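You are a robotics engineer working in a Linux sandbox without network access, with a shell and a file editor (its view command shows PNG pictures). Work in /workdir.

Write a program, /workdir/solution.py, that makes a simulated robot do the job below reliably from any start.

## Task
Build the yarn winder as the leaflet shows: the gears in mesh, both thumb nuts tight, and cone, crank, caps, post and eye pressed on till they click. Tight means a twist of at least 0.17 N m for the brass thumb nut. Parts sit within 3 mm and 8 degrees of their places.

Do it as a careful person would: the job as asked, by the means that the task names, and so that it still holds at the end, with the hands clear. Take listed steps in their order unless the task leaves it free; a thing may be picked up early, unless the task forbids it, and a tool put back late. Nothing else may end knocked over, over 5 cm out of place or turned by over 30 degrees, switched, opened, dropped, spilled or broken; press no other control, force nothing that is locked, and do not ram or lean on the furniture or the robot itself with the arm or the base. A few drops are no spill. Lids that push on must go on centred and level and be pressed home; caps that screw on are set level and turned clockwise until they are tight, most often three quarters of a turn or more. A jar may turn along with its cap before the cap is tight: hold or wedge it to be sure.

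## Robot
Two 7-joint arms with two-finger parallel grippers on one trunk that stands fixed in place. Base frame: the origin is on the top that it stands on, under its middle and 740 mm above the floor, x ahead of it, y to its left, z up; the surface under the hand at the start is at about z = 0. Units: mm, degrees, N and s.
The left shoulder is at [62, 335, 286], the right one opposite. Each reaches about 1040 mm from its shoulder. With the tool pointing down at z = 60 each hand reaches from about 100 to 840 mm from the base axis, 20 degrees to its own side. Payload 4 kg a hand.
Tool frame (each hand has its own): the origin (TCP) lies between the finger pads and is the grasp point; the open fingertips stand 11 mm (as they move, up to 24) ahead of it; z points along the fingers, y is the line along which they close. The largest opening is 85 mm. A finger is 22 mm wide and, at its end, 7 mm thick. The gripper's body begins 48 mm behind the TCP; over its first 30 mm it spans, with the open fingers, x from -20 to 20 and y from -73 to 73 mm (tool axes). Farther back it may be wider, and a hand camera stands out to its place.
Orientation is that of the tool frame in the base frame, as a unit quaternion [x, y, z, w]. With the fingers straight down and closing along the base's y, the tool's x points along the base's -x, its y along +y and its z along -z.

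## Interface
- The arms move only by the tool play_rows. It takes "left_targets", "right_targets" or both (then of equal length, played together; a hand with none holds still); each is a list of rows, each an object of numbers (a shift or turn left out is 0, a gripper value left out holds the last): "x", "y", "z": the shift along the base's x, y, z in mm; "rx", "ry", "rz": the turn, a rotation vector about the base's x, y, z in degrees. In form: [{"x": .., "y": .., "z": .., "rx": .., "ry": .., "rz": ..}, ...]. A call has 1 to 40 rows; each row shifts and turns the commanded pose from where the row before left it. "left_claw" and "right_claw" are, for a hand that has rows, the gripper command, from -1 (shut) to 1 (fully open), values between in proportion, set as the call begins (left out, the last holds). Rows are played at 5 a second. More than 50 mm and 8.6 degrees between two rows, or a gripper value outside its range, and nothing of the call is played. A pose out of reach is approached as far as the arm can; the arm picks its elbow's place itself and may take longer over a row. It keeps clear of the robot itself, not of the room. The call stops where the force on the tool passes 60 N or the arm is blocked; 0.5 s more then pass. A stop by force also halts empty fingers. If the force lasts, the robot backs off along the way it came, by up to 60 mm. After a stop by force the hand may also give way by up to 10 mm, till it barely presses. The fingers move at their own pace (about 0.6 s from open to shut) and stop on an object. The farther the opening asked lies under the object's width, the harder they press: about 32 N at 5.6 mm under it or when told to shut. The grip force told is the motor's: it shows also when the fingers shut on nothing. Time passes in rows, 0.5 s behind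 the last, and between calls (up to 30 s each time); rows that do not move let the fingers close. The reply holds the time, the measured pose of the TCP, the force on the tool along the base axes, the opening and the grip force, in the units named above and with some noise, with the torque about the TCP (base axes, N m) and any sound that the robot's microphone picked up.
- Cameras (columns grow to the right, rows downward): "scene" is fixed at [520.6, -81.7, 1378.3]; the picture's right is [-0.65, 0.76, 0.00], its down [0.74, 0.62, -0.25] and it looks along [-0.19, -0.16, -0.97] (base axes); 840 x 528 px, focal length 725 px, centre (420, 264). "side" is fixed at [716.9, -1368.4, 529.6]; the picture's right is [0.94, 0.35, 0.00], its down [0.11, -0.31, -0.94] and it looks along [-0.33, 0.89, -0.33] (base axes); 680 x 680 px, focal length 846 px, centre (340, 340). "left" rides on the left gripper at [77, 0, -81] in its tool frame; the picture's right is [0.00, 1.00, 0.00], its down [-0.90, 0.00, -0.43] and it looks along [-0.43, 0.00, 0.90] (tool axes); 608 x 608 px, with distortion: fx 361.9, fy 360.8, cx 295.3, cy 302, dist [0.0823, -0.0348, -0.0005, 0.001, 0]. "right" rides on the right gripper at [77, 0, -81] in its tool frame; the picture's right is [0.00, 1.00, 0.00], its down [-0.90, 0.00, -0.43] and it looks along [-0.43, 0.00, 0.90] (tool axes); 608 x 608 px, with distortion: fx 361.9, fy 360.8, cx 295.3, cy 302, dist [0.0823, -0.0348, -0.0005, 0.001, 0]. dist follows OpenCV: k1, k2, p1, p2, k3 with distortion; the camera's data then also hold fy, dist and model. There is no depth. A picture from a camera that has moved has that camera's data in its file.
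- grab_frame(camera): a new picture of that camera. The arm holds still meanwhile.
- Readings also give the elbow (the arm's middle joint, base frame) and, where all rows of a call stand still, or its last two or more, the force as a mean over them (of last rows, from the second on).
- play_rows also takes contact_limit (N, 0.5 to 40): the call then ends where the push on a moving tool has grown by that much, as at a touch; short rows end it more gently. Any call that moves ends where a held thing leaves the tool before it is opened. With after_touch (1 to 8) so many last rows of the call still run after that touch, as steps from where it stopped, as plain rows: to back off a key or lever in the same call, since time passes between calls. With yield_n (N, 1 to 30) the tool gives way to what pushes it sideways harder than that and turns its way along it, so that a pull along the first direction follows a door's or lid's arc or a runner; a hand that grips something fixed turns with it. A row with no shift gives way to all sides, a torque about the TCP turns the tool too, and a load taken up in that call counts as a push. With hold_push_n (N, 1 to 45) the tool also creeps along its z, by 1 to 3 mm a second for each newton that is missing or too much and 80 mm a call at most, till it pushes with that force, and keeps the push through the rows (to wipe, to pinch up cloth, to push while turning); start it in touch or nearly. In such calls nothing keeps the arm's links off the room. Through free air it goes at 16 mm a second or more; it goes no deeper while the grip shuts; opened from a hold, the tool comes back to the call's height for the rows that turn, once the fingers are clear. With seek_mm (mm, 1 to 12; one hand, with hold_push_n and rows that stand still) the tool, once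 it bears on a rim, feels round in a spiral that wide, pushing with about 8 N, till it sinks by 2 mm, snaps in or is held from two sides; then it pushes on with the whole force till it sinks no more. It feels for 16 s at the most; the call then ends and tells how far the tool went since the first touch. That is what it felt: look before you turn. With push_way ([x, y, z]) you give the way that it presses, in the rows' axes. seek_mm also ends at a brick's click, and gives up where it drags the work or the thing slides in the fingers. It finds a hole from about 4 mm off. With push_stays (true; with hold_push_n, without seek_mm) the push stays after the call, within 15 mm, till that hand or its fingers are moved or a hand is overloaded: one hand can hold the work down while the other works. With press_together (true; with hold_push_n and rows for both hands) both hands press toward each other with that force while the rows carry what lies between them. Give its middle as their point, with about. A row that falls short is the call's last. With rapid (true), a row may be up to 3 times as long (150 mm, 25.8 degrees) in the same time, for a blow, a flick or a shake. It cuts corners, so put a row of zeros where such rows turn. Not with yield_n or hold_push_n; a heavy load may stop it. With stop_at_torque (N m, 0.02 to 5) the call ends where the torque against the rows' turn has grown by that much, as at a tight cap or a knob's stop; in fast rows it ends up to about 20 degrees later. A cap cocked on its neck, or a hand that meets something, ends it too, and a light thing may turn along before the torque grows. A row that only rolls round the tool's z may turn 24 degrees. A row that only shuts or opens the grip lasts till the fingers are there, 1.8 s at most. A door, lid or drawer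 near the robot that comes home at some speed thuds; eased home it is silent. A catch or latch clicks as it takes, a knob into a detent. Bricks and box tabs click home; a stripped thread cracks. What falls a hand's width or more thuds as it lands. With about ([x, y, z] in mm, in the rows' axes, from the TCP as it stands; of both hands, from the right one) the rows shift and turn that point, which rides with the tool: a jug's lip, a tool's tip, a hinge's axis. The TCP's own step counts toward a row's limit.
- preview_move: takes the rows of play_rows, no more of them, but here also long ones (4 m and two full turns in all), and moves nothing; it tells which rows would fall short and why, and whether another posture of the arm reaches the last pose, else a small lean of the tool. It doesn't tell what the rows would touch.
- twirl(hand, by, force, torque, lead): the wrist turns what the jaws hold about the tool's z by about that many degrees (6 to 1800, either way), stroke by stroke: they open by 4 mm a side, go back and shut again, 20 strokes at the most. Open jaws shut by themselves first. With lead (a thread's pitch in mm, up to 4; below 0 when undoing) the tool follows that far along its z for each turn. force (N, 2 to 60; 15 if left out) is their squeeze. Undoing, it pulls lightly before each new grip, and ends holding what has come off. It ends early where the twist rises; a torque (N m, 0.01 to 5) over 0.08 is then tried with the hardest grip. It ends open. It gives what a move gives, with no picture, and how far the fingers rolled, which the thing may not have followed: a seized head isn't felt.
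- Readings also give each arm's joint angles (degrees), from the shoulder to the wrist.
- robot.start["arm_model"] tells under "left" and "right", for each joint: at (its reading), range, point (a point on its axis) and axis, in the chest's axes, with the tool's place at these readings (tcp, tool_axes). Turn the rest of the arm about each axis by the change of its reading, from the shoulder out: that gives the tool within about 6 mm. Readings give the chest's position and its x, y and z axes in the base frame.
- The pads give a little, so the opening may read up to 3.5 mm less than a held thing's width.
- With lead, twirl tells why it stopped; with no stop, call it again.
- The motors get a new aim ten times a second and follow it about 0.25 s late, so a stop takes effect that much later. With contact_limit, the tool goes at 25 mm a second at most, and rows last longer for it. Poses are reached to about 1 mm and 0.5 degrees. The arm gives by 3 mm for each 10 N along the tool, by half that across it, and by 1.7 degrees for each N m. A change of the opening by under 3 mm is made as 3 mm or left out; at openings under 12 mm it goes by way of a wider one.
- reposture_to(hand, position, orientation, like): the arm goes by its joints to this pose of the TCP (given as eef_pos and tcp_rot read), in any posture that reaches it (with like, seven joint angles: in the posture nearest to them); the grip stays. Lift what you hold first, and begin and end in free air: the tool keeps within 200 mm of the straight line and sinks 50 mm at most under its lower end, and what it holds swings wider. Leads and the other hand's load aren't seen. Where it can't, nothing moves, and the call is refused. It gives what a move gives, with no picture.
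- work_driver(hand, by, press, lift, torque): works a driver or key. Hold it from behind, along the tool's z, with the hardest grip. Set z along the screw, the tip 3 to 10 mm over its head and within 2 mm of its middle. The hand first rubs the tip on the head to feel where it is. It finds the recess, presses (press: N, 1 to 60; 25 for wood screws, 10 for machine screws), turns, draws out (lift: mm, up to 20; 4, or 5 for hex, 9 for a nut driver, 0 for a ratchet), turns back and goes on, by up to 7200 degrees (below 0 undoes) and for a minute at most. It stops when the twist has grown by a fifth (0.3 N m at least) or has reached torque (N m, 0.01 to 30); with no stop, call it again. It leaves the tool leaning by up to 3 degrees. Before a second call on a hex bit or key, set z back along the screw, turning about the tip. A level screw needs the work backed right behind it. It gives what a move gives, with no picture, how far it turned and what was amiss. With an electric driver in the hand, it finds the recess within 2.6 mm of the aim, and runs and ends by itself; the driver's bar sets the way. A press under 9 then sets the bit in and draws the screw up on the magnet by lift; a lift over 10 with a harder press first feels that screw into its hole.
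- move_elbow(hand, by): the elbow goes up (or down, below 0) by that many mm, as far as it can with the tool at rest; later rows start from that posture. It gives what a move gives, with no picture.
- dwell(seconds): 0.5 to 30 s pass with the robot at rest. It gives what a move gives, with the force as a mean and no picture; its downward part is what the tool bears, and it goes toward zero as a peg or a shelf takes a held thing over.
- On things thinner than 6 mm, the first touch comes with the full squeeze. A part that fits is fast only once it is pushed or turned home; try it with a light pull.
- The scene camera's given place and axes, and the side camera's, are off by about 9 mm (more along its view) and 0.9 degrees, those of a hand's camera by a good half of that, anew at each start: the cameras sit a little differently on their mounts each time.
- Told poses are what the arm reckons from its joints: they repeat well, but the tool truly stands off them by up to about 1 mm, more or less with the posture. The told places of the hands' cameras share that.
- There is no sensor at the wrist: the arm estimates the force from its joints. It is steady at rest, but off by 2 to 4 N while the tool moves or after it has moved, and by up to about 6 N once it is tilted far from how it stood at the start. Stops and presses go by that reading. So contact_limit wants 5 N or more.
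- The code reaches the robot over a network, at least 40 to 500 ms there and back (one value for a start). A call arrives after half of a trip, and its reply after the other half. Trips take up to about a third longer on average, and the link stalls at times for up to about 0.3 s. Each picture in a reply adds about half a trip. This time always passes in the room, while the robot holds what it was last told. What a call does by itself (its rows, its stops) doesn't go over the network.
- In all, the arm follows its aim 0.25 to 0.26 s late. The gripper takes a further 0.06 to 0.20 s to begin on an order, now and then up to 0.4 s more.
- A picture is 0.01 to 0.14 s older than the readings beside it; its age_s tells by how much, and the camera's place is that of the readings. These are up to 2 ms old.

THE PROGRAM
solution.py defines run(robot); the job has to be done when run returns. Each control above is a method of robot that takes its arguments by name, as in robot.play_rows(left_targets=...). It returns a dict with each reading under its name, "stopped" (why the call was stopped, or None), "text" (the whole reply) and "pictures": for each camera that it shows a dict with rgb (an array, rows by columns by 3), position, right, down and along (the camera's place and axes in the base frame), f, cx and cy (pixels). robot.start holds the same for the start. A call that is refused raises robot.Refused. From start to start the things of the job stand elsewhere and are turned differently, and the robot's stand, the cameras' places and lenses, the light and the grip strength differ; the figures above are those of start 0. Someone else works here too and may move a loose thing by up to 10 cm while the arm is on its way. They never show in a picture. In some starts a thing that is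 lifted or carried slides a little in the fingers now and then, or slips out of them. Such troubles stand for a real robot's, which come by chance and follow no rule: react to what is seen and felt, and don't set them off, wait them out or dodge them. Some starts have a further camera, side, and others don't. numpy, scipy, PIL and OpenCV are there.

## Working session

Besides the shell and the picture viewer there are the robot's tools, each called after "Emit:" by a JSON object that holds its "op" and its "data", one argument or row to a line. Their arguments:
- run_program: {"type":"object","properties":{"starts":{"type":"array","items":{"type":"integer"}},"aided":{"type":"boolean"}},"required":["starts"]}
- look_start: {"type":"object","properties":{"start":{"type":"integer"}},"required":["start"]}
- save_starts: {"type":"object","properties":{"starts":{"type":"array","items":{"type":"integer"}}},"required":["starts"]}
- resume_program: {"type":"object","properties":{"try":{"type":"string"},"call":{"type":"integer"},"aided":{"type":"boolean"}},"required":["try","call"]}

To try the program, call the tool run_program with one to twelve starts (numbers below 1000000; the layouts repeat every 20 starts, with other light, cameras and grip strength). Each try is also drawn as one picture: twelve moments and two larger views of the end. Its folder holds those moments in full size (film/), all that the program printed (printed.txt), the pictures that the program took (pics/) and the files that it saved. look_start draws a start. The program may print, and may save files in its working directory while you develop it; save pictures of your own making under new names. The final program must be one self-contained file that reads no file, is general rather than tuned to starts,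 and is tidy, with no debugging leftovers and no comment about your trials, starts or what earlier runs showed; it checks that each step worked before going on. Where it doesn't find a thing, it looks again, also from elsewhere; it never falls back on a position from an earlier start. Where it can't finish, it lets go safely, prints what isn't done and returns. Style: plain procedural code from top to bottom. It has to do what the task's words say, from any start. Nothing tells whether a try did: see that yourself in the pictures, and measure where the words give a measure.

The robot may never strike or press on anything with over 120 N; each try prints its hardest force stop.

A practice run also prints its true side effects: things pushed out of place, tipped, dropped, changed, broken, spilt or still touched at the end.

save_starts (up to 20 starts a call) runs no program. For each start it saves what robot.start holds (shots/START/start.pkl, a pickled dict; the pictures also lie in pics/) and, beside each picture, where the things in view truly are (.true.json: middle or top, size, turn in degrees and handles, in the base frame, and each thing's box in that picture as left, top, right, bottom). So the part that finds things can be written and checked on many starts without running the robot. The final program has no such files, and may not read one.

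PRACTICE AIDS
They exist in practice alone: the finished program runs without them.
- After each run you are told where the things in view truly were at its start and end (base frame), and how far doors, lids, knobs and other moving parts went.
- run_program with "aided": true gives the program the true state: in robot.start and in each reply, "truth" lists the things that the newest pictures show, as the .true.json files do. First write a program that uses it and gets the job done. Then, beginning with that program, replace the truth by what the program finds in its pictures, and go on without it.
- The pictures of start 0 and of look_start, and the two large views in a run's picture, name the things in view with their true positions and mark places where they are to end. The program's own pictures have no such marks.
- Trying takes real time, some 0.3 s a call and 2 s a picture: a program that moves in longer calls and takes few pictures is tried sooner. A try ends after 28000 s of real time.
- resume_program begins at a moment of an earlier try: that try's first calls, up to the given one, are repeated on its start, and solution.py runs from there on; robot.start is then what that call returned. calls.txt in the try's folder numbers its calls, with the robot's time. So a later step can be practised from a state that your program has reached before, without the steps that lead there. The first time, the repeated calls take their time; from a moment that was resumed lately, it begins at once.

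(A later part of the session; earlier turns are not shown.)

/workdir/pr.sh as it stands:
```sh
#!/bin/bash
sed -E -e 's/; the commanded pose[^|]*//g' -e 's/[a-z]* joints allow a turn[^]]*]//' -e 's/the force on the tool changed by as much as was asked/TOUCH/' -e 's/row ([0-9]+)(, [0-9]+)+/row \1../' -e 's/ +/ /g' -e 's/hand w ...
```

```bash
cd /workdir && cat src/g_plan.py
```

```text
# ---------------------------------------------------------------- choosing hands and grasps

def hold(z, width, depth, yaws=None, x=0.0):
    """A place to grip a part: how wide it is there, how far the fingertips pass it, and the yaws unless it is round."""
    return Record(point=np.array([x, 0, z]), width=width, depth=depth, yaws=yaws, endwise=False)


def endwise(length, depth, x=0.0):
    """A grip on top and bottom of a part that lies on its side."""
    return Record(point=np.array([x, 0, length / 2]), width=length, depth=depth, yaws=(90, -90), endwise=True)


SQUARELY = (0, 90, 180, 270)
HOLDS = {
    "bush": [hold(15, 12.6, 7)],
    "pinion": [hold(44, 20, 9)],
    "double gear": [hold(29, 20, 6)],
    "drive gear": [hold(44, 20, 9)],
    "spacer": [hold(22, 16, 8)],
    "bridge": [hold(5, 32, 8, (0, 180))],
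    "nut": [hold(9, 25, 6)],
    "platter": [hold(19, 23.8, 6)],
    "cone": [hold(50, 33.5, 8), hold(59, 32, 8)],
    "green cap": [hold(7, 27.9, 5)],
    "crank": [hold(7, 27, 5.5, (0, 180), x=-3)],
    "grip": [hold(13, 19.8, 7)],
    "end cap": [hold(6, 16, 4)],
    "post": [hold(79, 13.8, 9, SQUARELY)],
    "eye": [hold(8, 15.8, 6, (90, 270)), hold(22.2, 18.9, 6, (0, 180))],
}
HOLDS_FOR_MOVING = {
    "bush": [hold(21, 12.6, 7), hold(1.2, 19.6, 4), endwise(26.8, 6)],
    "pinion": [hold(27, 20, 7)],
    "double gear": [hold(5, 52, 5)],
    "drive gear": [hold(16, 58, 5)],
    "spacer": [hold(10, 16, 7), endwise(32, 6)],
    "bridge": [hold(5, 32, 8, (0, 180), x) for x in (-68, 68)],
    "nut": [hold(5.5, 25, 4), endwise(14, 6)],
    "platter": [hold(5, 55.8, 5)],
    "cone": [endwise(77.7, 8)],
    "green cap": [endwise(14, 6)],
    "crank": [hold(31, 7.7, 7, x=CRANK_PIN), endwise(13, 6, x=5)],
    "grip": [hold(18, 19.8, 7), endwise(24, 6)],
    "end cap": [hold(8.5, 16, 4), endwise(12.8, 6)],
    "post": [hold(45, 13.8, 6, SQUARELY)],
    "eye": [endwise(31.6, 5)],
}
SCANT_GRIPS = ((5, 5), (0, 4), (-5, 5), (6.5, 4), (0, 3), (-6.5, 4), (7, 3), (-7, 3))


def fit_fingers(place, aim, T, own, near):
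    """How the fingers get round a part: less deep, off the middle or less open where they would touch something."""
    side = 1 if (T @ aim)[2, 0] > 0 else -1
    for gap, (shift, depth) in itertools.product((14, 7), [(0, place.depth), (0, 0.75 * place.depth), *SCANT_GRIPS]):
        G = aim @ pose((side * shift, 0, depth - fingertip(place.width)))
        parted = [hand_boxes(place.width + 4), hand_boxes(place.width + gap)]
        if (above_table(hand_boxes(place.width), T @ G) > 1.3 and all(clearance(boxes, T @ G, own) > 0.8 for boxes in parted)
                and all(clearance(boxes, T @ G, near) > 2.2 for boxes in parted)):
            cost = 3 * abs(place.depth - depth) + 2 * abs(shift) + 5 * (14 - gap)
            return Record(hold=place, G=G, opening=place.width + gap, cost=cost)
    return None


def grasps(kind, holds, T, tilts, cloud=None, spacing=15):
    """Ways to grip a part that rests at T: records with the hold, the opening and the tool's pose in the part's frame."""
    result, own, level = [], apply(T, SHAPES[kind].cloud), heading(T[2, :2])
    near = own[:0] if cloud is None else cloud[cdist(cloud, own[::10]).min(axis=1) < 60]
    for rank, place in enumerate(holds):
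        yaws = place.yaws or (range(0, 360, spacing) if abs(T[2, 2]) > 0.97 else (level, level + 180))
        for yaw, tilt in itertools.product(yaws, tilts):
            aim = pointing(place.point, yaw, tilt)
            if place.endwise:
                aim, tilt = pose(place.point) @ spin(level + tilt) @ pose(turn=(yaw, 0, 0)), 90
            roll = abs((T @ aim)[2, 1])
            grasp = fit_fingers(place, aim, T, own, near) if roll < 0.7 and lean(T @ aim) > 117 else None
            if grasp:
                grasp.tilt, grasp.cost = tilt, grasp.cost + 30 * rank + 200 * max(roll - 0.2, 0)
                result.append(grasp)
    return result


def stand_off(kind, grasp):
    """How far back from a grasp the fingers are clear of the part, and the camera sees it well."""
    return max(55, 20 + fingertip(grasp.hold.width) - apply(inv(grasp.G), SHAPES[kind].corners)[:, 2].min())


def effort(hand, poses, width, cloud, least_room):
    """What it costs to have the hand at these poses; infinite where it has no room or can't reach."""
    if any(hand == barred and norm(step_between(poses[0], T)) < 12 for barred, T in world.barred):
        return np.inf
    boxes = hand_boxes(width)
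    room = min(clearance(boxes, T, cloud) for T in poses)
    if room < least_room or min(above_table(boxes, T) for T in poses) < 1:
        return np.inf
    Q = []
    for T in (poses[0], poses[-1]):
        Q.append(easiest_posture(hand, T))
        if Q[-1] is None:
            return np.inf
    crowding = max(430 - norm(poses[0][:2, 3] - world.arms[other_hand(hand)].shoulder[:2]), 0)
    crowding += max(260 - off_wall(world.arms[hand].shoulder), 0)
    tightness = 4 * max(14 - room, 0) + 3 * max(24 - headroom(poses[-1], width), 0)
    return strain(world.arms[hand], np.array(Q)).max() + tightness + 0.7 * crowding


def effort_on_table(hand, kind, T, grasp, cloud):
    """The cost of taking up, or setting down, a part at T."""
    poses = [backed(T @ grasp.G, stand_off(kind, grasp) * share) for share in (0, 0.3, 0.6, 1)]
    return grasp.cost + effort(hand, poses, grasp.opening, cloud, 2.2)


def seat_of(step):
    below = world.built[step.on].T if step.on in world.built else seat_of(step_for(step.on))
    return below @ step.place


def best_seat(hand, step, G, width, cloud):
    """Of the turns of the part that are alike in its seat, the easiest for this grasp: its cost and the turn."""
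    seat = seat_of(step)
    turns = np.arange(0, 360, step.alike)
    if step.alike < 90:
        across = heading(world.base.T[:3, 0]) - heading((seat @ G)[:3, 1]) + 90
        turns = across + turns + (0 if step.fit != "thread" else step.sweep / 2)
    if step.fit == "thread":
        turns = turns[[0, len(turns) // 2]]
    best = (np.inf, 0)
    for turn in turns:
        T = seat @ spin(turn) @ G
        cost = effort(hand, [raised(T, height) for height in (0, 20, 40, 70)], width + 8, cloud, 1.5)
        if step.sweep and cost < np.inf:
            swept = T @ spin(step.sweep)
            cost = max(cost, effort(hand, [swept], width + 8, cloud, 1.5))
            if cost < np.inf and abs(easiest_posture(hand, swept)[6] - easiest_posture(hand, T)[6]) > 150:
                continue
        best = min(best, (cost, turn))
    return best


def direct_plan(step, part, T, seat_costs):
    """The easiest way to take the part from T straight to its seat: cost, hand and grasp."""
    best = (np.inf, None, None)
    if lean(T) > 10:
        return best
    cloud = obstacles(part)
    for hand, grasp in itertools.product(HANDS, grasps(part.kind, HOLDS[part.kind], T, [0])):
        key = (hand, grasp.cost, round(heading(grasp.G[:3, 1])) % 360 * (step.alike >= 90))
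        if key not in seat_costs:
            seat_costs[key] = best_seat(hand, step, grasp.G, grasp.hold.width, cloud)[0]
        cost = seat_costs[key] + 25 * (hand != world.last_hand)
        if cost < best[0]:
            cost += effort_on_table(hand, part.kind, T, grasp, cloud)
            best = (cost, hand, grasp) if cost < best[0] else best
    return best


def free_spots(part, hand):
    """Empty places on the mat, those first that are roomy and handy."""
    grid = np.array([(x, y, 0) for x in range(-350, 351, 25) for y in range(-260, 111, 25) if not -185 < y < -115])
    spots = apply(world.room, grid) * (1, 1, 0)
    cloud = obstacles(part)[::3]
    room = np.array([norm(cloud[:, :2] - spot[:2], axis=1).min() for spot in spots])
    room -= norm(SHAPES[part.kind].corners[:, :2], axis=1).max()
    reach = np.array([np.abs(norm(spots[:, :2] - world.arms[h].shoulder[:2], axis=1) - 470) for h in HANDS])
    cost = (np.maximum(reach[HANDS.index(hand)] - 90, 0) + 0.4 * np.maximum(reach - 150, 0).sum(axis=0)
            + 3 * np.maximum(70 - room, 0) + 0.15 * norm(grid, axis=1) + 40 * (grid[:, 1] < -150))
    chosen = []
    for i in np.argsort(cost):
        if room[i] > 22 and len(chosen) < 14 and all(norm(spots[i] - spot) > 55 for spot in chosen):
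            chosen.append(spots[i])
    return chosen


def release(kind, T, G, width):
    """The pose in which to let a part go for it to come to rest at T, or None.

    Where the hand would lie too flat or touch the table, the part is tipped a little or held a little higher.
    """
    shape, slant = SHAPES[kind], 180 - lean(T @ G)
    foot = norm(shape.corners[shape.corners[:, 2] < 1, :2] - shape.centroid[:2], axis=1).min()
    safe_tip = 0.6 * heading((shape.centroid[2], foot)) * (lean(T) < 1)
    for tip in np.linspace(0, min(safe_tip, slant), 4):
        tipped = stepped(T, np.r_[0, 0, 0, tip * unit(np.cross((T @ G)[:3, 2], (0, 0, -1)))])
        tipped = raised(tipped, -apply(tipped, shape.corners)[:, 2].min())
        drop = max(1.3 - above_table(hand_boxes(width), tipped @ G), 0)
        if slant - tip < 55 and drop < 1:
            break
    return raised(tipped, drop) if slant - tip < 63 and drop < 8 and abs((T @ G)[2, 1]) < 0.25 else None


def places_to_set_down(part, hand, grasp, attitude):
    """Yields poses where this hand can set the part down in an attitude, the easiest turns at each spot first."""
    cloud, let_go_at = obstacles(part), release(part.kind, attitude, grasp.G, grasp.hold.width)
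    for spot in [] if let_go_at is None else free_spots(part, hand):
        places = [pose(spot) @ spin(yaw) for yaw in range(0, 360, 20)]
        costs = [effort_on_table(hand, part.kind, place @ let_go_at, grasp, cloud) for place in places]
        yield from (places[i] @ attitude for i in np.argsort(costs)[:2] if costs[i] < np.inf)


def attitude_of(part):
    """The pose of a part on the table, turned as it is now."""
    T = pose(-part.T[:3, 3]) @ part.T
    return raised(T, -apply(T, SHAPES[part.kind].corners)[:, 2].min())


def ways_to_take(kind, T, cloud, to_stand=False, spacing=15):
    """The grasps on a part at T that have room and are in reach, the easiest of each sort, as hand and grasp.

    With to_stand, only those that can set it down upright.
    """
    ways = []
    for grasp in grasps(kind, HOLDS[kind] + HOLDS_FOR_MOVING[kind], T, range(-180, 180, spacing), cloud, spacing):
        last = release(kind, np.eye(4), grasp.G, grasp.hold.width) if to_stand else T
        if last is not None:
            slants = 180 - np.array([lean(T @ grasp.G), lean(last @ grasp.G)])
            extra = 0.02 * slants @ slants + to_stand * (10 * last[2, 3] + 2 * lean(last))
            ways += [(effort_on_table(hand, kind, T, grasp, cloud) + extra, hand, grasp) for hand in HANDS]
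    sorts = {}
    for cost, hand, grasp in sorted(ways, key=lambda way: way[0]):
        if cost < np.inf:
            sorts.setdefault((hand, grasp.tilt, grasp.hold.endwise), (hand, grasp))
    return list(sorts.values())


def detour_plan(part, spacing=15):
    """A way to set a part down better: hand, grasp and pose.

    It is stood up where it can be built in from, or else laid where it can be stood up from.
    """
    cloud, seat_costs, second_best = obstacles(part), {}, None
    for hand, grasp in ways_to_take(part.kind, part.T, cloud, True, spacing)[:8]:
        for T in itertools.islice(places_to_set_down(part, hand, grasp, np.eye(4)), 16):
            if direct_plan(step_for(part.kind), part, T, seat_costs)[0] < np.inf:
                return hand, grasp, T
            second_best = second_best or (hand, grasp, T)
    for hand, grasp in [] if second_best else ways_to_take(part.kind, part.T, cloud, False, spacing)[:12]:
        side = grasp.G[:3, 2] * (-1, -1, 0) + 1e-3 * grasp.G[:3, 0]
        attitude = lying(part.kind, heading(side)) if lean(part.T) > 150 else attitude_of(part)
        for T in itertools.islice(places_to_set_down(part, hand, grasp, attitude), 8):
            if ways_to_take(part.kind, T, cloud, True):
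                return hand, grasp, T
            if norm(T[:3, 3] - part.T[:3, 3]) > 50:
                second_best = second_best or (hand, grasp, T)
    return second_best


def depth_in(kind, T, cloud):
    """How deep the points of a cloud lie inside a part at T."""
    shape = SHAPES[kind]
    outside = apply(inv(T), cloud) @ shape.planes[:, :3].T + shape.planes[:, 3]
    return -np.maximum.reduceat(outside, shape.first_plane, axis=1).min(initial=0)


def shoves(part):
    """Yields the ways to push a part along with shut fingers: cost, hand, their pose behind it, direction, free length."""
    shape, cloud, boxes = SHAPES[part.kind], obstacles(part), hand_boxes(0)
    own, centre = apply(part.T, shape.cloud), apply(part.T, shape.centroid)
    near = cloud[norm(cloud - centre, axis=1) < shape.radius + 120]
    allowed = depth_in(part.kind, part.T, near) + 2
    for angle in heading(part.T[:3, 0 if abs(part.T[2, 2]) > 0.7 else 2]) + np.arange(0, 360, 22.5):
        way, options = spin(angle)[:3, 0], []
        for turn in itertools.product(range(0, 360, 45), (0, -25, -50)):
            aim = pointing(centre, angle + turn[0], turn[1])
            aim = raised(aim, max(own[:, 2].min(), 0) + 3 - above_table(boxes, aim))
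            behind = (pose(-way * back) @ aim for back in range(10, int(shape.radius) + 30, 2))
            start, free = next((T for T in behind if clearance(boxes, T, own) > 3), None), 0
            while (start is not None and free <= 100 and clearance(boxes, pose(way * free) @ start, cloud) > 1.5
                   and depth_in(part.kind, pose(way * free) @ part.T, near) < allowed):
                free += 10
            for hand in HANDS if free > 20 else ():
                cost = effort(hand, [backed(start, back) for back in (0, 20, 40, 60)], 0, cloud, 1.5)
                options += [(cost + 40 * (turn[0] % 90 > 0) - 2 * turn[1] - free, hand, start, way, free - 10)]
        yield from sorted((option for option in options if option[0] < np.inf), key=lambda option: option[0])[:1]


def shove_plan(part):
    """The shortest push after which a part can be gripped, or else the one into most room: hand, start pose and shift."""
    options, cloud = sorted(shoves(part), key=lambda option: option[0]), obstacles(part)
    for length, (_, hand, start, way, free) in itertools.product((20, 40, 60, 80, 100), options):
        if length <= free and ways_to_take(part.kind, pose(way * length) @ part.T, cloud):
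            return hand, start, way * min(length + 20, free)

    def room_after(shift):
        middle = apply(part.T, SHAPES[part.kind].middle) + shift
        return min(norm((cloud - middle) * (1, 1, 0.2), axis=1).min(), off_wall(middle))

    pushes = [(hand, start, way * min(free, 40)) for _, hand, start, way, free in options]
    return max([push for push in pushes if room_after(push[2]) > room_after(0)], key=lambda push: room_after(push[2]),
               default=None)


def parts_in_the_way(part):
    """The loose parts near one that has no room for a grasp, those first whose going alone would help."""
    near = [other for other in all_but(part, *world.built.values())
            if other.kind in HOLDS and norm(other.T[:2, 3] - part.T[:2, 3]) < 200]
    near.sort(key=lambda other: norm(other.T[:2, 3] - part.T[:2, 3]))
    if not ways_to_take(part.kind, part.T, obstacles(part, *near)):
        return []
    return sorted(near, key=lambda other: not ways_to_take(part.kind, part.T, obstacles(part, other)))
```

```bash
cd /workdir && cat src/i_build.py dev/debug.py mk.py
```

```text
# ---------------------------------------------------------------- building

def make_step(name, kind, on, place, entry, fit="loose", alike=15, turns=(), sweep=0):
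    """A step of the leaflet.

    entry: the height over its seat where the part meets what takes it. alike: the turn after which it looks the same.
    turns: the turns to try where it stops short. sweep: how far the hand has to turn with it.
    """
    rest = {"loose": 2, "socket": 2, "thread": 8, "click": 4}[fit]
    return Record(name=name, kind=kind, on=on, place=pose(place), entry=entry, fit=fit, alike=alike, turns=turns,
                  sweep=sweep, rest=rest)


MESH, SQUARE = (6, -6, 12, -12, 18), (5, -5)
STEPS = [
    make_step("first bush", "bush", "base", (AXLES[0], 0, 14), 30),
    make_step("second bush", "bush", "base", (AXLES[1], 0, 14), 30),
    make_step("third bush", "bush", "base", (AXLES[2], 0, 14), 30),
    make_step("pinion", "pinion", "base", (AXLES[0], 0, 16.9), 27, alike=180),
    make_step("double gear", "double gear", "base", (AXLES[1], 0, 16.9), 27, alike=180, turns=MESH),
    make_step("drive gear", "drive gear", "base", (AXLES[2], 0, 16.9), 27, alike=180, turns=MESH),
    make_step("first spacer", "spacer", "base", (STUDS[0], 0, 14), 52),
    make_step("second spacer", "spacer", "base", (STUDS[1], 0, 14), 52),
    make_step("bridge", "bridge", "base", (15, 0, 46), 36, alike=360, turns=(1, -1, 0)),
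    make_step("first nut", "nut", "base", (STUDS[0], 0, 54), 12, "thread", sweep=72),
    make_step("second nut", "nut", "base", (STUDS[1], 0, 54), 12, "thread", sweep=72),
    make_step("platter", "platter", "pinion", (0, 0, 55), 10, "socket", turns=range(-10, -101, -10), sweep=100),
    make_step("cone", "cone", "platter", (0, 0, 11), 16, "click"),
    make_step("green cap", "green cap", "cone", (0, 0, 70), 8, "click"),
    make_step("crank", "crank", "drive gear", (0, 0, 55), 10, "click", 360, (10, -10, 20, -20, 32, -32, 45)),
    make_step("grip", "grip", "crank", (CRANK_PIN, 0, 13), 32),
    make_step("end cap", "end cap", "crank", (CRANK_PIN, 0, 37.5), 7.5, "click"),
    make_step("post", "post", "base", (*POST_PEG, 14), 14.5, "click", 90, SQUARE),
    make_step("eye", "eye", "post", (0, 0, 91.7), 9.3, "click", 180, SQUARE),
]
TURNING = ("pinion", "double gear", "drive gear", "crank", "grip", "end cap")


def step_for(kind):
    return next(step for step in STEPS if step.kind == kind)


def move_built(name, motion):
    """Moves a built part on the map, with all that sits on it."""
    world.built[name].T = motion @ world.built[name].T
    for step in STEPS:
        if step.on == name and step.name in world.built:
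            move_built(step.name, motion)


def fit_winder(view, start, reaches=(8, 5, 3, 2, 1.5)):
    """Fits the parts that don't turn, from a start pose of the base. Returns the pose and the score."""
    things = [thing for thing in world.built.values() if thing.kind not in TURNING]
    moved = [Record(kind=thing.kind, T=start @ inv(world.base.T) @ thing.T) for thing in things]
    motion, score = fit_edges(moved, [view], (3, 3, 0, 0, 0, 1.5), reaches, others=all_but(*things))
    return motion @ start, score


def look_at_winder(view):
    """Follows the winder, which stands loose, by the edges of what is built so far."""
    T, score = fit_winder(view, world.base.T)
    if score < 0.62:
        starts = [world.base.T @ pose((x, y, 0)) for x, y in itertools.product((-6, 0, 6), repeat=2)]
        T, score = max([fit_winder(view, start) for start in starts], key=lambda fit: fit[1])
    log("winder", step_between(world.base.T, T), "%.2f" % score)  #D
    if score < 0.25:
        keep("lost_winder", view, None, 304, 1)  #D
        world.winder_lost = True
        raise Setback("the winder is not where it was")
    move_built("base", T @ inv(world.base.T))


def find_winder():
    """Finds the winder again after it has been moved."""
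    views = []
    for _ in range(5):
        view = look_down(world.base.T[:3, 3], 250, lambda view: novelty(view, views))
        if view:
            views.append(view)
            rough = spot_base(view)[1]
            starts = [rough @ pose((x, y, 0)) for x in range(-24, 25, 8) for y in (-6, 0, 6)]
            T, score = max([fit_winder(view, start) for start in starts], key=lambda fit: fit[1])
            log("find winder", fmt(T), score)  #D
            if score > 0.4:
                move_built("base", T @ inv(world.base.T))
                world.winder_lost = False
                return
    raise Setback("the winder was not found again")


def look_at_support(step, view):
    """Measures the part that takes the next one, which has some play and may have turned."""
    if step.on in ("base", "pinion"):
        return
    thing = world.built[step.on]
    turns = {"drive gear": range(-8, 9, 4), "crank": range(-30, 31, 5)}.get(step.on, [0])
    fits = [fit_thing(thing, [view], (0.15, 0.15, 0, 0, 0, 8 * (len(turns) > 1)), thing.T @ spin(turn)) for turn in turns]
    T, score = max(fits, key=lambda fit: fit[1] - 0.001 * abs(step_between(thing.T, fit[0])[5]))
    log("support", step.on, step_between(thing.T, T), [round(float(f[1]), 2) for f in fits])  #D
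    if score > 0.25 and norm(T[:3, 3] - thing.T[:3, 3]) < 2.5:
        move_built(step.on, T @ inv(thing.T))


def height_over(part, seat):
    return part.T[2, 3] - seat[2, 3]


def line_up(part, step):
    """Brings a held part just over its seat, by a picture of both. Returns the seat."""
    hand = part.hand
    cost, turn = best_seat(hand, step, inv(part.in_hand), part.width, obstacles(part))
    if cost == np.inf:
        raise Setback(f"the {part.kind} can't be put in as it is held")
    for _ in range(3):
        goal = seat_of(step) @ spin(turn) @ inv(part.in_hand)
        reach(hand, raised(goal, step.entry + 14), work=goal)
        view = photograph(hand)
        look_at_held_part(part, view)
        look_at_winder(view)
        look_at_support(step, view)
        keep("line_" + part.kind, view, part.T[:3, 3], 200, 2)  #D
        seat = seat_of(step) @ spin(turn)
        if norm(step_between(goal, seat @ inv(part.in_hand))) < 7:
            break
    go_straight(hand, raised(seat, step.entry + 3) @ inv(part.in_hand))
    log("hover", step_between(seat, part.T), readings(hand))  #D
    return seat


def push(hand, force, steps=still(4), **options):
    play(hand, steps, hold_push_n=force, push_way=[0, 0, -1], **options)
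    log("push", force, options, readings(hand), said()[-60:])  #D


def work_down(part, step, seat):
    """Lowers a part, feeling and turning where it stops short. Tells whether it got in."""
    hand = part.hand
    go_straight(hand, raised(seat, -2) @ inv(part.in_hand), pace=4, contact_limit=7)
    log("lower", step_between(seat, part.T), readings(hand))  #D
    stuck_at = height_over(part, seat) if step.fit == "socket" and height_over(part, seat) > step.entry - 2 else np.inf
    for turn in (*step.turns, None):
        if step.rest < height_over(part, seat) < stuck_at - 1.2:
            before = height_over(part, seat)
            push(hand, 8, seek_mm=3)
            log("sought", step_between(seat, part.T))  #D
            stuck_at = height_over(part, seat)
            if stuck_at < before - 2:
                seat = pose((part.T[:3, 3] - seat[:3, 3]) * (1, 1, 0)) @ seat
        if height_over(part, seat) <= min(step.rest + 3, step.entry - 3) or turn is None:
            break
        goal = raised(seat @ spin(turn), height_over(part, seat)) @ inv(part.in_hand)
        poses = [tool(hand)] + line(tool(hand), goal, 10, 5.5)
        push(hand, 4, [step_between(a, b) for a, b in zip(poses, poses[1:])])
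        log("twist", turn, step_between(seat, part.T))  #D
    return height_over(part, seat) <= min(step.rest + 3, step.entry - 3)


def lift_off(part, step, seat):
    go_straight(part.hand, raised(tool(part.hand), step.entry + 10 - height_over(part, seat)), pace=8)


def put_on(part, step):
    """Gets a held part onto what takes it. Returns its seat, turned as the part is."""
    for _ in range(4):
        seat = line_up(part, step)
        if work_down(part, step, seat) or has_clicked(step):
            return seat @ spin(heading((inv(seat) @ part.T)[:3, 0]))
        lift_off(part, step, seat)
    raise Setback(f"the {step.name} would not go on")


def has_clicked(step):
    return step.fit == "click" and world.click_heard


def press_till_click(part, hand):
    """Presses on the top of a part with the shut fingers, harder and harder."""
    above, corners = tool(hand), SHAPES[part.kind].corners
    top = apply(part.T, (0, 0, corners[norm(corners[:, :2], axis=1) < 20, 2].max()))
    goal = pose(top - above[:3, 3]) @ raised(above, fingertip(0))
    set_jaws(hand, 0)
    go_straight(hand, raised(goal, 6))
    go_straight(hand, raised(goal, -6), pace=4, contact_limit=7)
    for force in (26, 35, 44):
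        if not world.click_heard:
            push(hand, force)
            log("pressed", step_between(goal, tool(hand)))  #D
    go_straight(hand, above)
    set_jaws(hand, part.width + 8)


def screw_down(part, step, seat, hand):
    """Turns a nut clockwise, stroke by stroke, till it takes the twist asked for. Tells whether it did."""
    home, stops = raised(seat, 1) @ inv(part.in_hand), []
    if not part.hand:
        go_straight(hand, home, contact_limit=10)
    part.hand = None
    for stroke in range(50):
        twist = 0.3 if stroke < 38 else 0.22
        stopped = play(hand, still(1) + [np.r_[0, 0, 0, 0, 0, -step.sweep / 4]] * 4, 0, stop_at_torque=twist)
        stops.append("torque" in (stopped or ""))
        if stroke % 10 == 0 or stroke > 28 or stopped: log("stroke", stroke, step_between(home, tool(hand)), readings(hand))  #D
        if opening(hand) < 0.6 * part.width:
            return False
        if sum(stops[-6:]) >= (5 if stroke < 28 else 4):
            return True
        back = step_between(tool(hand), home)
        play(hand, still(1) + [back * (1, 1, 1, 1, 1, 0)] + [back * (0, 0, 0, 0, 0, 0.25)] * 4, part.width + 8)
    return False


def height_as_seen(part, step, seat, hand):
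    """Lets go, draws the hand back and measures how far over its seat the part sits."""
    part.hand, part.T, world.built[step.name] = None, seat, part
    set_jaws(hand, part.width + 8)
    top = apply(raised(seat, step.entry), SHAPES[part.kind].corners)[:, 2].max()
    go_straight(hand, raised(tool(hand), max(top + 30 - tool(hand)[2, 3], 0, 45 - norm(step_between(tool(hand), seat @ part.grasp.G)[:3]))))
    view = photograph(hand)
    look_at_winder(view)
    if step.on == "crank":
        look_at_support(step, view)
    seat = part.T
    spread = (0, 0, 2, 0, 0, 0 if is_round(part.kind, seat) else 8)
    fits = [fit_thing(part, [view], spread, raised(seat, height)) for height in np.arange(0, step.entry + 3, 3)]
    T, score = max(fits, key=lambda fit: fit[1] - 0.002 * abs(fit[0][2, 3] - seat[2, 3]))
    log("check", part.kind, step_between(seat, T), "%.2f" % score, [(e["foot_top_z"], e["yaw"], e["tilt"]) for e in view.truth or [] if norm(e["centre"] - apply(seat, SHAPES[part.kind].middle)) < 16 and part.kind.split()[-1] in e["name"]])  #D
    keep("done_" + part.kind, view, part.T[:3, 3], 200, 2)  #D
    if score < 0.15 and not has_clicked(step):
        lose(world.built.pop(step.name))
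        raise Setback(f"the {step.name} is not on its seat")
    part.T = raised(T, seat[2, 3] - T[2, 3])
    return T[2, 3] - seat[2, 3]


def grip_again(part, step, hand, height):
    """Takes hold of a part that sits too high. Returns its seat."""
    seat = world.built.pop(step.name).T
    part.T = raised(seat, height)
    grip(part, hand, part.grasp)
    return seat


def put_in(step):
    """Builds a part in, and checks that it sits home."""
    part = fetch(step)
    hand, world.click_heard = part.hand, False
    for _ in range(3):
        seat = put_on(part, step)
        if step.fit == "click" and not world.click_heard:
            push(hand, 20)
            log("pushed", step_between(seat, part.T))  #D
        height = height_as_seen(part, step, seat, hand)
        if step.fit == "click" and not world.click_heard and height < step.entry - 2:
            press_till_click(part, hand)
            height = height_as_seen(part, step, part.T, hand)
        if has_clicked(step) or step.fit != "click" and height < 4:
            part.T = part.T @ spin(-step.alike * round(heading((inv(seat_of(step)) @ part.T)[:3, 0]) / step.alike))
            return
        lift_off(part, step, grip_again(part, step, hand, height))
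    raise Setback(f"the {step.name} does not sit as it should")


def reach_over_nut(part, step):
    """Brings an open hand over a nut that is on its stud already. Returns the hand and the seat."""
    part.grasp = grasp = grasps(part.kind, HOLDS[part.kind], np.eye(4), [0])[0]
    part.width, part.in_hand = grasp.hold.width, inv(grasp.G)
    (_, turn), hand = min((best_seat(hand, step, grasp.G, part.width, obstacles(part)), hand) for hand in HANDS)
    goal = seat_of(step) @ spin(turn) @ grasp.G
    reach(hand, raised(goal, 45), part.width + 8, goal)
    look_at_winder(photograph(hand))
    return hand, seat_of(step) @ spin(turn)


def screw_in(step):
    """Screws a nut down tight and checks that it sits home. A nut that is on the stud is never lifted."""
    on_stud = [part for part in loose_parts(step.kind)
               if lean(part.T) < 20 and norm((part.T - seat_of(step))[:3, 3] * (1, 1, 0.5)) < 9]
    part = on_stud[0] if on_stud else fetch(step)
    hand, seat = reach_over_nut(part, step) if on_stud else (part.hand, put_on(part, step))
    if not on_stud and height_over(part, seat) < 2:
        lift_off(part, step, seat)
        put_aside(part)
        lose(part)
        raise Setback(f"the {step.name} did not come to rest on its thread")
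    tight = screw_down(part, step, seat, hand)
    if abs(height_as_seen(part, step, seat, hand)) > 2.8 or not tight:
        raise Setback(f"the {step.name} is not tight on the bridge")


def tidy_up(step):
    """After a setback: frees the hands, and finds again whatever has gone astray."""
    for hand in HANDS:
        if held_by(hand):
            put_aside(held_by(hand))
    if world.winder_lost:
        find_winder()
    world.built.pop(step.name, None)
    if world.last_seen is not None or not loose_parts(step.kind):
        find_again()
    if not loose_parts(step.kind):
        world.things = all_but(*loose_parts())
        survey()
    if not loose_parts(step.kind):
        raise DeadEnd(f"the {step.kind} was not found")
    if not missing_kinds():
        remember_scene()


def build(step):
    world.barred = []
    for world.setbacks in range(16):
        try:
            tidy_up(step)
            save_state(step.name)  #D
            log("STEP", step.name, world.setbacks, "call", len(world.shots) + world.calls)  #D
            return screw_in(step) if step.fit == "thread" else put_in(step)
        except Setback as setback:
            print(f"{step.name}: {setback}")
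            log("SETBACK", setback)  #D
            if step.name in world.built and has_clicked(step):
                return
    raise DeadEnd(f"the {step.name} could not be built in")


def clear_hands():
    for hand in HANDS:
        try:
            if held_by(hand):
                put_aside(held_by(hand))
            follow_route(hand, over(hand, tool(hand), 300, 2), 85)
        except Setback as setback:
            print(setback)


def run(robot):
    steps = list(STEPS)
    try:
        survey(set_up(robot))
        while steps:
            build(steps[0])
            del steps[0]
        print("The yarn winder is built.")
    except (Setback, DeadEnd) as reason:
        print(f"Stopped: {reason}. Not done:", ", ".join(step.name for step in steps))
    clear_hands()
import time as _time, pickle as _pickle
np.set_printoptions(precision=1, suppress=True, linewidth=200)
def log(*a):
    with open('log.txt','a') as f: print(f"[{world.now['time']:.0f}s c{world.calls} p{len(world.shots)}]", *a, file=f)
def fmt(T):
    return f"({T[0,3]:.1f},{T[1,3]:.1f},{T[2,3]:.1f}) yaw {heading(T[:3,0]):.1f} lean {lean(T):.1f}"
def overlay(view, things, centre=None, half=100, zoom=3):
    c = np.array([304, 304]) if centre is None else np.round(project(view, np.array(centre, float))).astype(int)
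    M = np.float32([[zoom, 0, (half - c[0]) * zoom], [0, zoom, (half - c[1]) * zoom]])
    im = cv2.warpAffine(view.rgb, M, (int(2 * half * zoom), int(2 * half * zoom)), flags=cv2.INTER_CUBIC)
    if things:
        for p in visible_edges(view, things, [])[1]:
            cv2.circle(im, tuple(np.round(((p - c + half) * zoom) * 16).astype(int)), 12, (255, 0, 0), -1, cv2.LINE_AA, 4)
    return im
def keep(name, view, centre=None, half=100, zoom=3, more=[]):
    if hasattr(view, 'rec'): view.rec.tag = (name, [(t.kind, t.T.copy(), t.hand) for t in world.things], dict(world.mounts))
    cv2.imwrite(f"o{len(world.shots):03d}_{name.replace(' ','_')}.jpg", overlay(view, world.things + more, centre, half, zoom)[..., ::-1], [1, 92])
def readings(hand):
    r = world.now
    return f"F {r.get(hand+'_mean force', r[hand+'_ft_force'])} M {r[hand+'_torque']} w {r[hand+'_gripper_width']} g {r[hand+'_grip_force']}"
def said():
    return ' | '.join(l for l in world.now['text'].split('\n') if not l.startswith(('left_', 'right_', 'chest', 'time', 'left joints', 'right joints')))
def dump_shots():
    _pickle.dump([{k: x for k, x in vars(v).items() if k in ('name','told','lens','dist','rgb','tool','opening','tag','truth','joints')} for v in world.shots], open('shots.pkl', 'wb'))
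LIMIT = [220, 2500]
def note_shot(view, reply):
    view.truth = reply.get('truth'); view.rec = Record(**{k: x for k, x in vars(view).items() if k in ('name','told','lens','dist','rgb','tool','opening','truth')}); world.shots.append(view.rec)
    if len(world.shots) > LIMIT[0] or world.calls > LIMIT[1]: raise KeyboardInterrupt('dev budget')
def save_state(name):
    d = {k:v for k,v in vars(world).items() if k not in('robot','shots','now','postures','first_views','backdrop')}
    d['first_views'] = {n: Record(**{k: x for k, x in vars(v).items() if k in ('name','told','lens','dist','size','clear','tool','opening')}) for n, v in world.first_views.items()}
    d['count'] = len(world.shots) + world.calls
    _pickle.dump(d, open(f'state_{name.replace(" ","_")}_{world.setbacks}.pkl','wb'))
_run = run
def run(robot):
    t0 = _time.time()
    try: _run(robot)
    finally:
        log('END real %.0f cpu %.0f' % (_time.time() - t0, _time.process_time()))
        if DUMP: dump_shots()
DUMP = True
def note_call(control, arguments):
    with open('moves.pkl','ab') as f: _pickle.dump((control, arguments, {h:(joints(h), tool(h)) for h in HANDS}, world.now['stopped'], world.now['time']), f)
import sys,glob,re
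# usage: mk.py [final] [extra files...]
final='final' in sys.argv
extra=[a for a in sys.argv[1:] if a.endswith('.py')]
out=sys.argv[sys.argv.index('-o')+1] if '-o' in sys.argv else 'solution.py'
extra=[e for e in extra if e!=out]
parts=[open(f).read().strip('\n') for f in sorted(glob.glob('src/*.py'))]
s='\n\n\n'.join(parts)+'\n'
if final:
    s=''.join(l for l in s.splitlines(True) if not l.rstrip().endswith('#D')).replace('Refused as e:','Refused:')
else:
    s+='\n\n'+open('dev/debug.py').read()+''.join('\n\n'+open(e).read() for e in extra)
compile(s,out,'exec');open(out,'w').write(s);print(out,len(s.splitlines()),'lines')
```

```bash
cd /workdir && python3 mk.py && cat off.py | head -60; W=220 ./pr.sh 031_start19 | head -70; cat t63.py t65.py
```

```text
solution.py 2480 lines
# offline helper: load a survey run into the world
import pickle,glob,sys,types,time,os
src='\n\n'.join(open(f).read() for f in sorted(glob.glob('src/*.py')))+'\n'+open('dev/debug.py').read()
exec(compile(src,'sol','exec'))
from mont import mont,lab
def log(*a):
    if VERB: print(*a)
VERB=False
def keep(*a,**k): pass
RUNS={0:'019_start0',10:'019_start10',1:'020_start1',3:'020_start3',4:'020_start4',5:'020_start5',6:'020_start6',2:'021_start2',7:'021_start7',8:'021_start8',9:'021_start9',17:'021_start17',18:'021_start18',30:'021_start30'}
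NAMES={'brass bush':'bush','blue pinion':'pinion','white double gear':'double gear','green drive gear':'drive gear','black spacer':'spacer','grey bridge plate':'bridge','brass thumb nut':'nut','blue platter':'platter','white yarn cone':'cone','purple crank':'crank','white crank grip':'grip','black end cap':'end cap','green cone cap':'green cap','grey guide post':'post','green yarn eye':'eye'}
def mkview(d):
    v=Record(**d); smooth=cv2.GaussianBlur(v.rgb.astype(np.float32)/255,(0,0),0.6)
    v.lab=cv2.cvtColor(smooth,cv2.COLOR_RGB2Lab); v.size=np.array(smooth.shape[1::-1]); v.clear=np.ones(smooth.shape[:2],np.uint8)
    if v.name in HANDS: mask_fingers(v)
    return v
def load(n):
    run='runs/'+RUNS.get(n,str(n)); m=pickle.load(open(run+'/meta.pkl','rb')); st=m['start']
    vars(world).clear(); vars(world).update(now=st,mounts=m['mounts'],things=[],barred=[],clicks=0,last_hand=None,last_seen=None,built={},calls=0,shots=[])
    world.arms={h:read_arm(st,h) for h in HANDS}
    world.first_views={k:make_view(k,st['pictures'][k]) for k in ('scene',*HANDS)}
    add_thing('pole',np.eye(4))
    for h in HANDS: add_thing('foot',pose(world.arms[h].shoulder*(1,1,0)))
    world.base=world.built['base']=add_thing('base',m['base']); world.leaflet=add_thing('leaflet',np.eye(4)); lay_out_room(); world.leaflet.T=m['leaflet']; note_room()
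    views=[mkview(d) for d in pickle.load(open(run+'/shots.pkl','rb')) if d['name'] in HANDS]
    truth=[]
    for v in views:
        for e in v.truth or []:
            if e['name'] in NAMES and not any(t['name']==e['name'] and norm(np.array(t['centre'])-e['centre'])<6 for t in truth): truth.append(e)
    return views,truth
[0s c0 p0] base spotted 0.97502464 (456.0,-312.0,0.0) yaw -45.0 lean 0.0
[7s c2 p0] LINKS left -8 [ 27.9 42. -17.4 48.6 11.6 90.7 139.1]
[7s c2 p1] calib view right (472.9,-293.6,134.5) yaw -120.2 lean 179.9 fill 0.98 [16. 8. 0. 0. 0. 0.]
[16s c4 p2] calib view right (455.3,-322.6,135.7) yaw 60.3 lean 179.8 fill 0.97 [ 8. -4. 0. 0. 0. 0.]
[24s c6 p3] calib view right (549.4,-355.2,134.6) yaw 150.0 lean 154.8 fill 0.98 [-4. 8. 0. 0. 0. 0.]
[24s c6 p3] fit base right 3 [ 0.6 -6.5 -0.3 0. 0. 0. ] [-3.6 0.5 3. -0.1 -0.1 -0.5] 0.65
[24s c7 p3] preview: right row 6 (row 6: joint 6 at its end (1 is at the shoulder); short by 6.0 mm and 1.0 degrees; another posture of the arm reaches the last pose)
[24s c8 p3] preview: right row 6 (row 6: joint 6 at its end (1 is at the shoulder); short by 6.0 mm and 1.0 degrees; another posture of the arm reaches the last pose)
[40s c13 p3] elbow left [ 30. 38. -17. 54. 9. 87. 129.] 110 to [ 30. 38. -17. 54. 9. 87. 129.] 110
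[43s c15 p3] elbow left [ 33. 40. -14. 52. 4. 83. 106.] 125 to [ 33. 39. -14. 52. 4. 83. 106.] 125
[46s c17 p3] elbow left [ 37. 40. -12. 51. -2. 78. 84.] 139 to [ 37. 40. -12. 51. -2. 78. 85.] 139
[52s c22 p4] calib view left (482.0,-223.8,134.7) yaw -89.9 lean 155.0 fill 0.97 [-0.6 2.5 0.3 0. 0. -0. ]
[68s c32 p5] calib view left (472.1,-282.4,134.8) yaw 89.5 lean 160.1 fill 0.96 [ 3.4 -5.5 0.3 0. 0. -0. ]
[82s c41 p6] calib view left (393.8,-301.0,134.2) yaw 0.4 lean 154.9 fill 0.96 [-0.6 -1.5 0.3 0. 0. -0. ]
[82s c41 p6] fit base left 3 [ 1.1 -1.1 -0.5 0. 0. -0. ] [-1.5 -0.4 0. 0.6 0.2 -0.5] 0.76
[82s c41 p6] leaflet (12.0,161.0,0.0) yaw 2.0 lean 0.0 (12.7,162.4,0.1) yaw 2.5 lean 0.0 0.67
[82s c41 p6] found bridge (560.7,-235.0,11.7) yaw -45.0 lean 0.0 rank 0.40 weight 0.9
[82s c41 p6] found eye (568.3,-422.7,7.7) yaw 37.2 lean 90.0 rank 0.52 weight 2.0
[82s c41 p6] found nut (426.9,-421.2,-0.3) yaw 0.0 lean 0.0 rank 0.66 weight 5.4
[82s c41 p6] found nut (662.3,-387.3,-0.0) yaw 0.0 lean 0.0 rank 0.63 weight 2.7
[82s c41 p6] found bush (337.2,-210.0,-0.1) yaw 0.0 lean 0.0 rank 0.57 weight 2.4
[82s c41 p6] found drive gear (492.1,-474.8,-0.1) yaw -60.6 lean 0.0 rank 0.52 weight 2.3
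[82s c41 p6] found bush (670.7,-329.7,-0.0) yaw 0.0 lean 0.0 rank 0.46 weight 2.1
[82s c41 p6] found bush (263.5,-278.7,0.0) yaw 0.0 lean 0.0 rank 0.45 weight 1.2
[82s c41 p6] found pinion (436.5,-134.4,-0.3) yaw -48.0 lean 0.0 rank 0.45 weight 1.8
[123s c49 p6] LINKS left 3 [ 88.9 -21.8 19.3 75.1 15.3 111.6 -22.7]
[125s c50 p6] elbow left [ 89. -22. 19. 75. 15. 112. -23.] 73 to [ 69. -19. 12. 75. 9. 110. -13.] 123
[127s c52 p6] elbow left [ 69. -20. 12. 75. 9. 110. -13.] 122 to [ 69. -20. 12. 75. 9. 110. -13.] 122
[136s c54 p6] posture right [ 98. 14. 44. 110. -6. 85. -170.] [ 9. 34. -81. 108. 20. 90. 142.]
[150s c58 p7] search 0 ['platter', 'green cap', 'crank', 'spacer', 'end cap', 'double gear', 'cone', 'grip', 'post'] [ 105. -218. 6.] [('grip', 0.38), ('end cap', 0.14), ('end cap', 0.13)]
[150s c58 p7] found cone (215.6,-75.3,21.2) yaw -63.4 lean 95.7 rank 0.64 weight 0.9
[150s c58 p7] found platter (173.7,-325.2,0.1) yaw 0.0 lean 0.0 rank 0.47 weight 0.7
[150s c58 p7] found double gear (297.4,2.6,0.2) yaw 59.8 lean 0.0 rank 0.31 weight 0.6
[169s c60 p8] search 1 ['green cap', 'crank', 'spacer', 'end cap', 'grip', 'post'] [ 830. -448. 6.] [('grip', 0.38), ('end cap', 0.14), ('end cap', 0.13)]
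[169s c60 p8] found spacer (638.7,-505.6,-0.0) yaw 0.0 lean 0.0 rank 0.48 weight 0.8
[169s c60 p8] found spacer (676.2,-550.5,-0.0) yaw 0.0 lean 0.0 rank 0.47 weight 0.8
[169s c60 p8] found end cap (736.4,-392.7,-0.0) yaw 0.0 lean 0.0 rank 0.45 weight 0.8
[169s c60 p8] found crank (691.2,-695.3,13.2) yaw 133.6 lean 90.0 rank 0.44 weight 0.5
[169s c60 p8] found grip (592.8,-615.7,-0.1) yaw 0.0 lean 0.0 rank 0.40 weight 1.1
[180s c62 p9] search 2 ['green cap', 'post'] [353. 100. 6.] []
[180s c62 p9] found green cap (335.3,-107.6,-0.0) yaw 0.0 lean 0.0 rank 0.54 weight 0.8
[187s c64 p10] search 3 ['post'] [ 565. -784. 6.] [('post', 0.13)]
[192s c66 p11] search 4 ['post'] [ 70. -360. 6.] [('post', 0.13)]
[197s c69 p11] elbow left [ 75. -20. 5. 75. 4. 110. -6.] 108 to [ 75. -20. 5. 75. 4. 110. -6.] 108
[205s c73 p11] posture right [ 71. 28. 14. 98. -4. 100. -175.] [ 25. 43. -62. 97. 15. 103. 144.]
[205s c74 p11] preview: right row 3.. (row 3: joint 6, 7 at its end (1 is at the shoulder); short by 6.0 mm and 0.0 degrees; another posture of the arm reaches the last pose)
[205s c75 p11] preview: right row 3.. (row 3: joint 6, 7 at its end (1 is at the shoulder); short by 6.0 mm and 0.0 degrees; another posture of the arm reaches the last pose)
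[219s c79 p12] search 5 ['post'] [ 52. -307. 6.] [('post', 0.13)]
[229s c81 p13] search 6 ['post'] [ 813. -536. 6.] [('post', 0.13)]
[238s c83 p14] search 7 ['post'] [ 265. -589. 6.] [('post', 0.13)]
[243s c86 p14] elbow left [ 72. -20. 6. 76. 5. 110. -7.] 112 to [ 72. -20. 6. 76. 5. 110. -7.] 112
[245s c88 p14] elbow left [ 66. -20. 11. 75. 8. 109. -12.] 129 to [ 66. -20. 11. 75. 8. 109. -12.] 129
[247s c90 p14] elbow left [ 66. -20. 11. 75. 8. 109. -12.] 129 to [ 66. -20. 11. 75. 8. 109. -12.] 129
[251s c92 p15] search 8 ['post'] [ 52. -342. 6.] [('post', 0.13)]
[256s c95 p15] elbow left [ 74. -20. 4. 76. 4. 109. -5.] 109 to [ 74. -20. 4. 76. 3. 109. -5.] 109
[263s c99 p16] search 9 ['post'] [423. 65. 6.] [('post', 0.13)]
[273s c101 p17] search 10 ['post'] [423. -6. 6.] [('post', 0.16), ('post', 0.12)]
[279s c103 p18] search 11 ['post'] [17. 11. 6.] [('post', 0.13), ('post', 0.13), ('post', 0.11)]
[287s c105 p19] search 12 ['post'] [441. -24. 6.] [('post', 0.13), ('post', 0.13), ('post', 0.11)]
[298s c107 p20] search 13 ['post'] [ 52. -342. 6.] [('post', 0.12), ('post', 0.1)]
[306s c109 p21] search 14 ['post'] [ 583. -837. 6.] [('post', 0.12), ('post', 0.1)]
[311s c111 p22] search 15 ['post'] [1007. -447. 6.] [('post', 0.12), ('post', 0.1)]
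[315s c114 p22] elbow left [ 72. -20. 6. 76. 5. 109. -6.] 113 to [ 72. -20. 6. 76. 5. 109. -6.] 114
[318s c116 p22] elbow left [ 67. -19. 12. 75. 8. 109. -12.] 127 to [ 67. -19. 12. 75. 8. 109. -12.] 126
[320s c118 p22] elbow left [ 67. -19. 12. 75. 8. 109. -12.] 126 to [ 67. -19. 12. 75. 8. 109. -12.] 126
[330s c120 p22] posture right [ 11. -67. -80. 95. -24. 118. -110.] [114. 44. -62. 95. 16. 104. 146.]
[336s c122 p22] reposture right [17. 15. 24. 77. -6. 90. 6.] [-2. 15. -3. 76. 1. 89. -1.]
[346s c125 p23] search 16 ['post'] [ 35. -324. 6.] [('post', 0.12), ('post', 0.1)]
[372s c143 p24] search 17 ['post'] [-19. 11. 6.] [('post', 0.12), ('post', 0.1)]
[383s c150 p24] elbow left [101. -14. 8. 99. 2. 95. 73.] 95 to [101. -14. 8. 99. 2. 95. 73.] 95
"""load a state: python3 t63.py"""
import sys
exec(open("fake.py").read().split("if __name__")[0])
def load_state(path):
    n=int(path.split('start')[1].split('/')[0]); st=pickle.load(open(path,'rb'))
    start=pickle.load(open(f'shots/{n%20}/start.pkl','rb')); robot=Fake(start)
    src=open('solution.py').read(); init=src[src.index('    vars(world).update(robot=robot'):src.index('    world.calls, world.shots')]
    exec(init.strip(),globals(),{'robot':robot}); world.calls,world.shots=0,[]
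    world.arms=st['arms']; world.now=robot.reply()
    for k in ('things','built','base','leaflet','room','wall','mounts','first_views'): setattr(world,k,st[k])
    note_room(); LOG.clear()
if __name__=='__main__':
    load_state('runs/030_start114/state_second_nut_0.pkl')
    p=loose_parts('nut')[0]; print(fmt(p.T), apply(inv(world.room),p.T[:3,3]), fmt(inv(world.room)@world.leaflet.T), world.arms['right'].lengths, world.arms['right'].shoulder)
    cloud=obstacles(p)
    for g in grasps('nut',HOLDS['nut']+HOLDS_FOR_MOVING['nut'],p.T,range(-180,180,15),cloud):
        T=p.T@g.G; P=postures('right',T)
        if len(P) and g.hold is HOLDS['nut'][0]:
            B=backed(T,55)
            print(g.tilt, round(heading(T[:2,2])), len(P), P[0].round(), 'link %.0f'%link_room('right',P[0]), 'room %.0f'%clearance(hand_boxes(g.opening),T,cloud), len(postures('right',B)), 'eff %.0f'%effort_on_table('right','nut',p.T,g,cloud), release('nut',np.eye(4),g.G,25) is not None)
exec(open("t63.py").read().split("if __name__=='__main__':\n    load_state")[0])
for a in sys.argv[1:]:
    p=a if a.endswith('pkl') else f'runs/{a}/state_first_bush_0.pkl'
    load_state(p); print(a,missing_kinds(),go([s for s in STEPS if s.name not in world.built and s.kind not in missing_kinds() and not (s.on!='base' and step_for(s.on).kind in missing_kinds())]),flush=True)
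```

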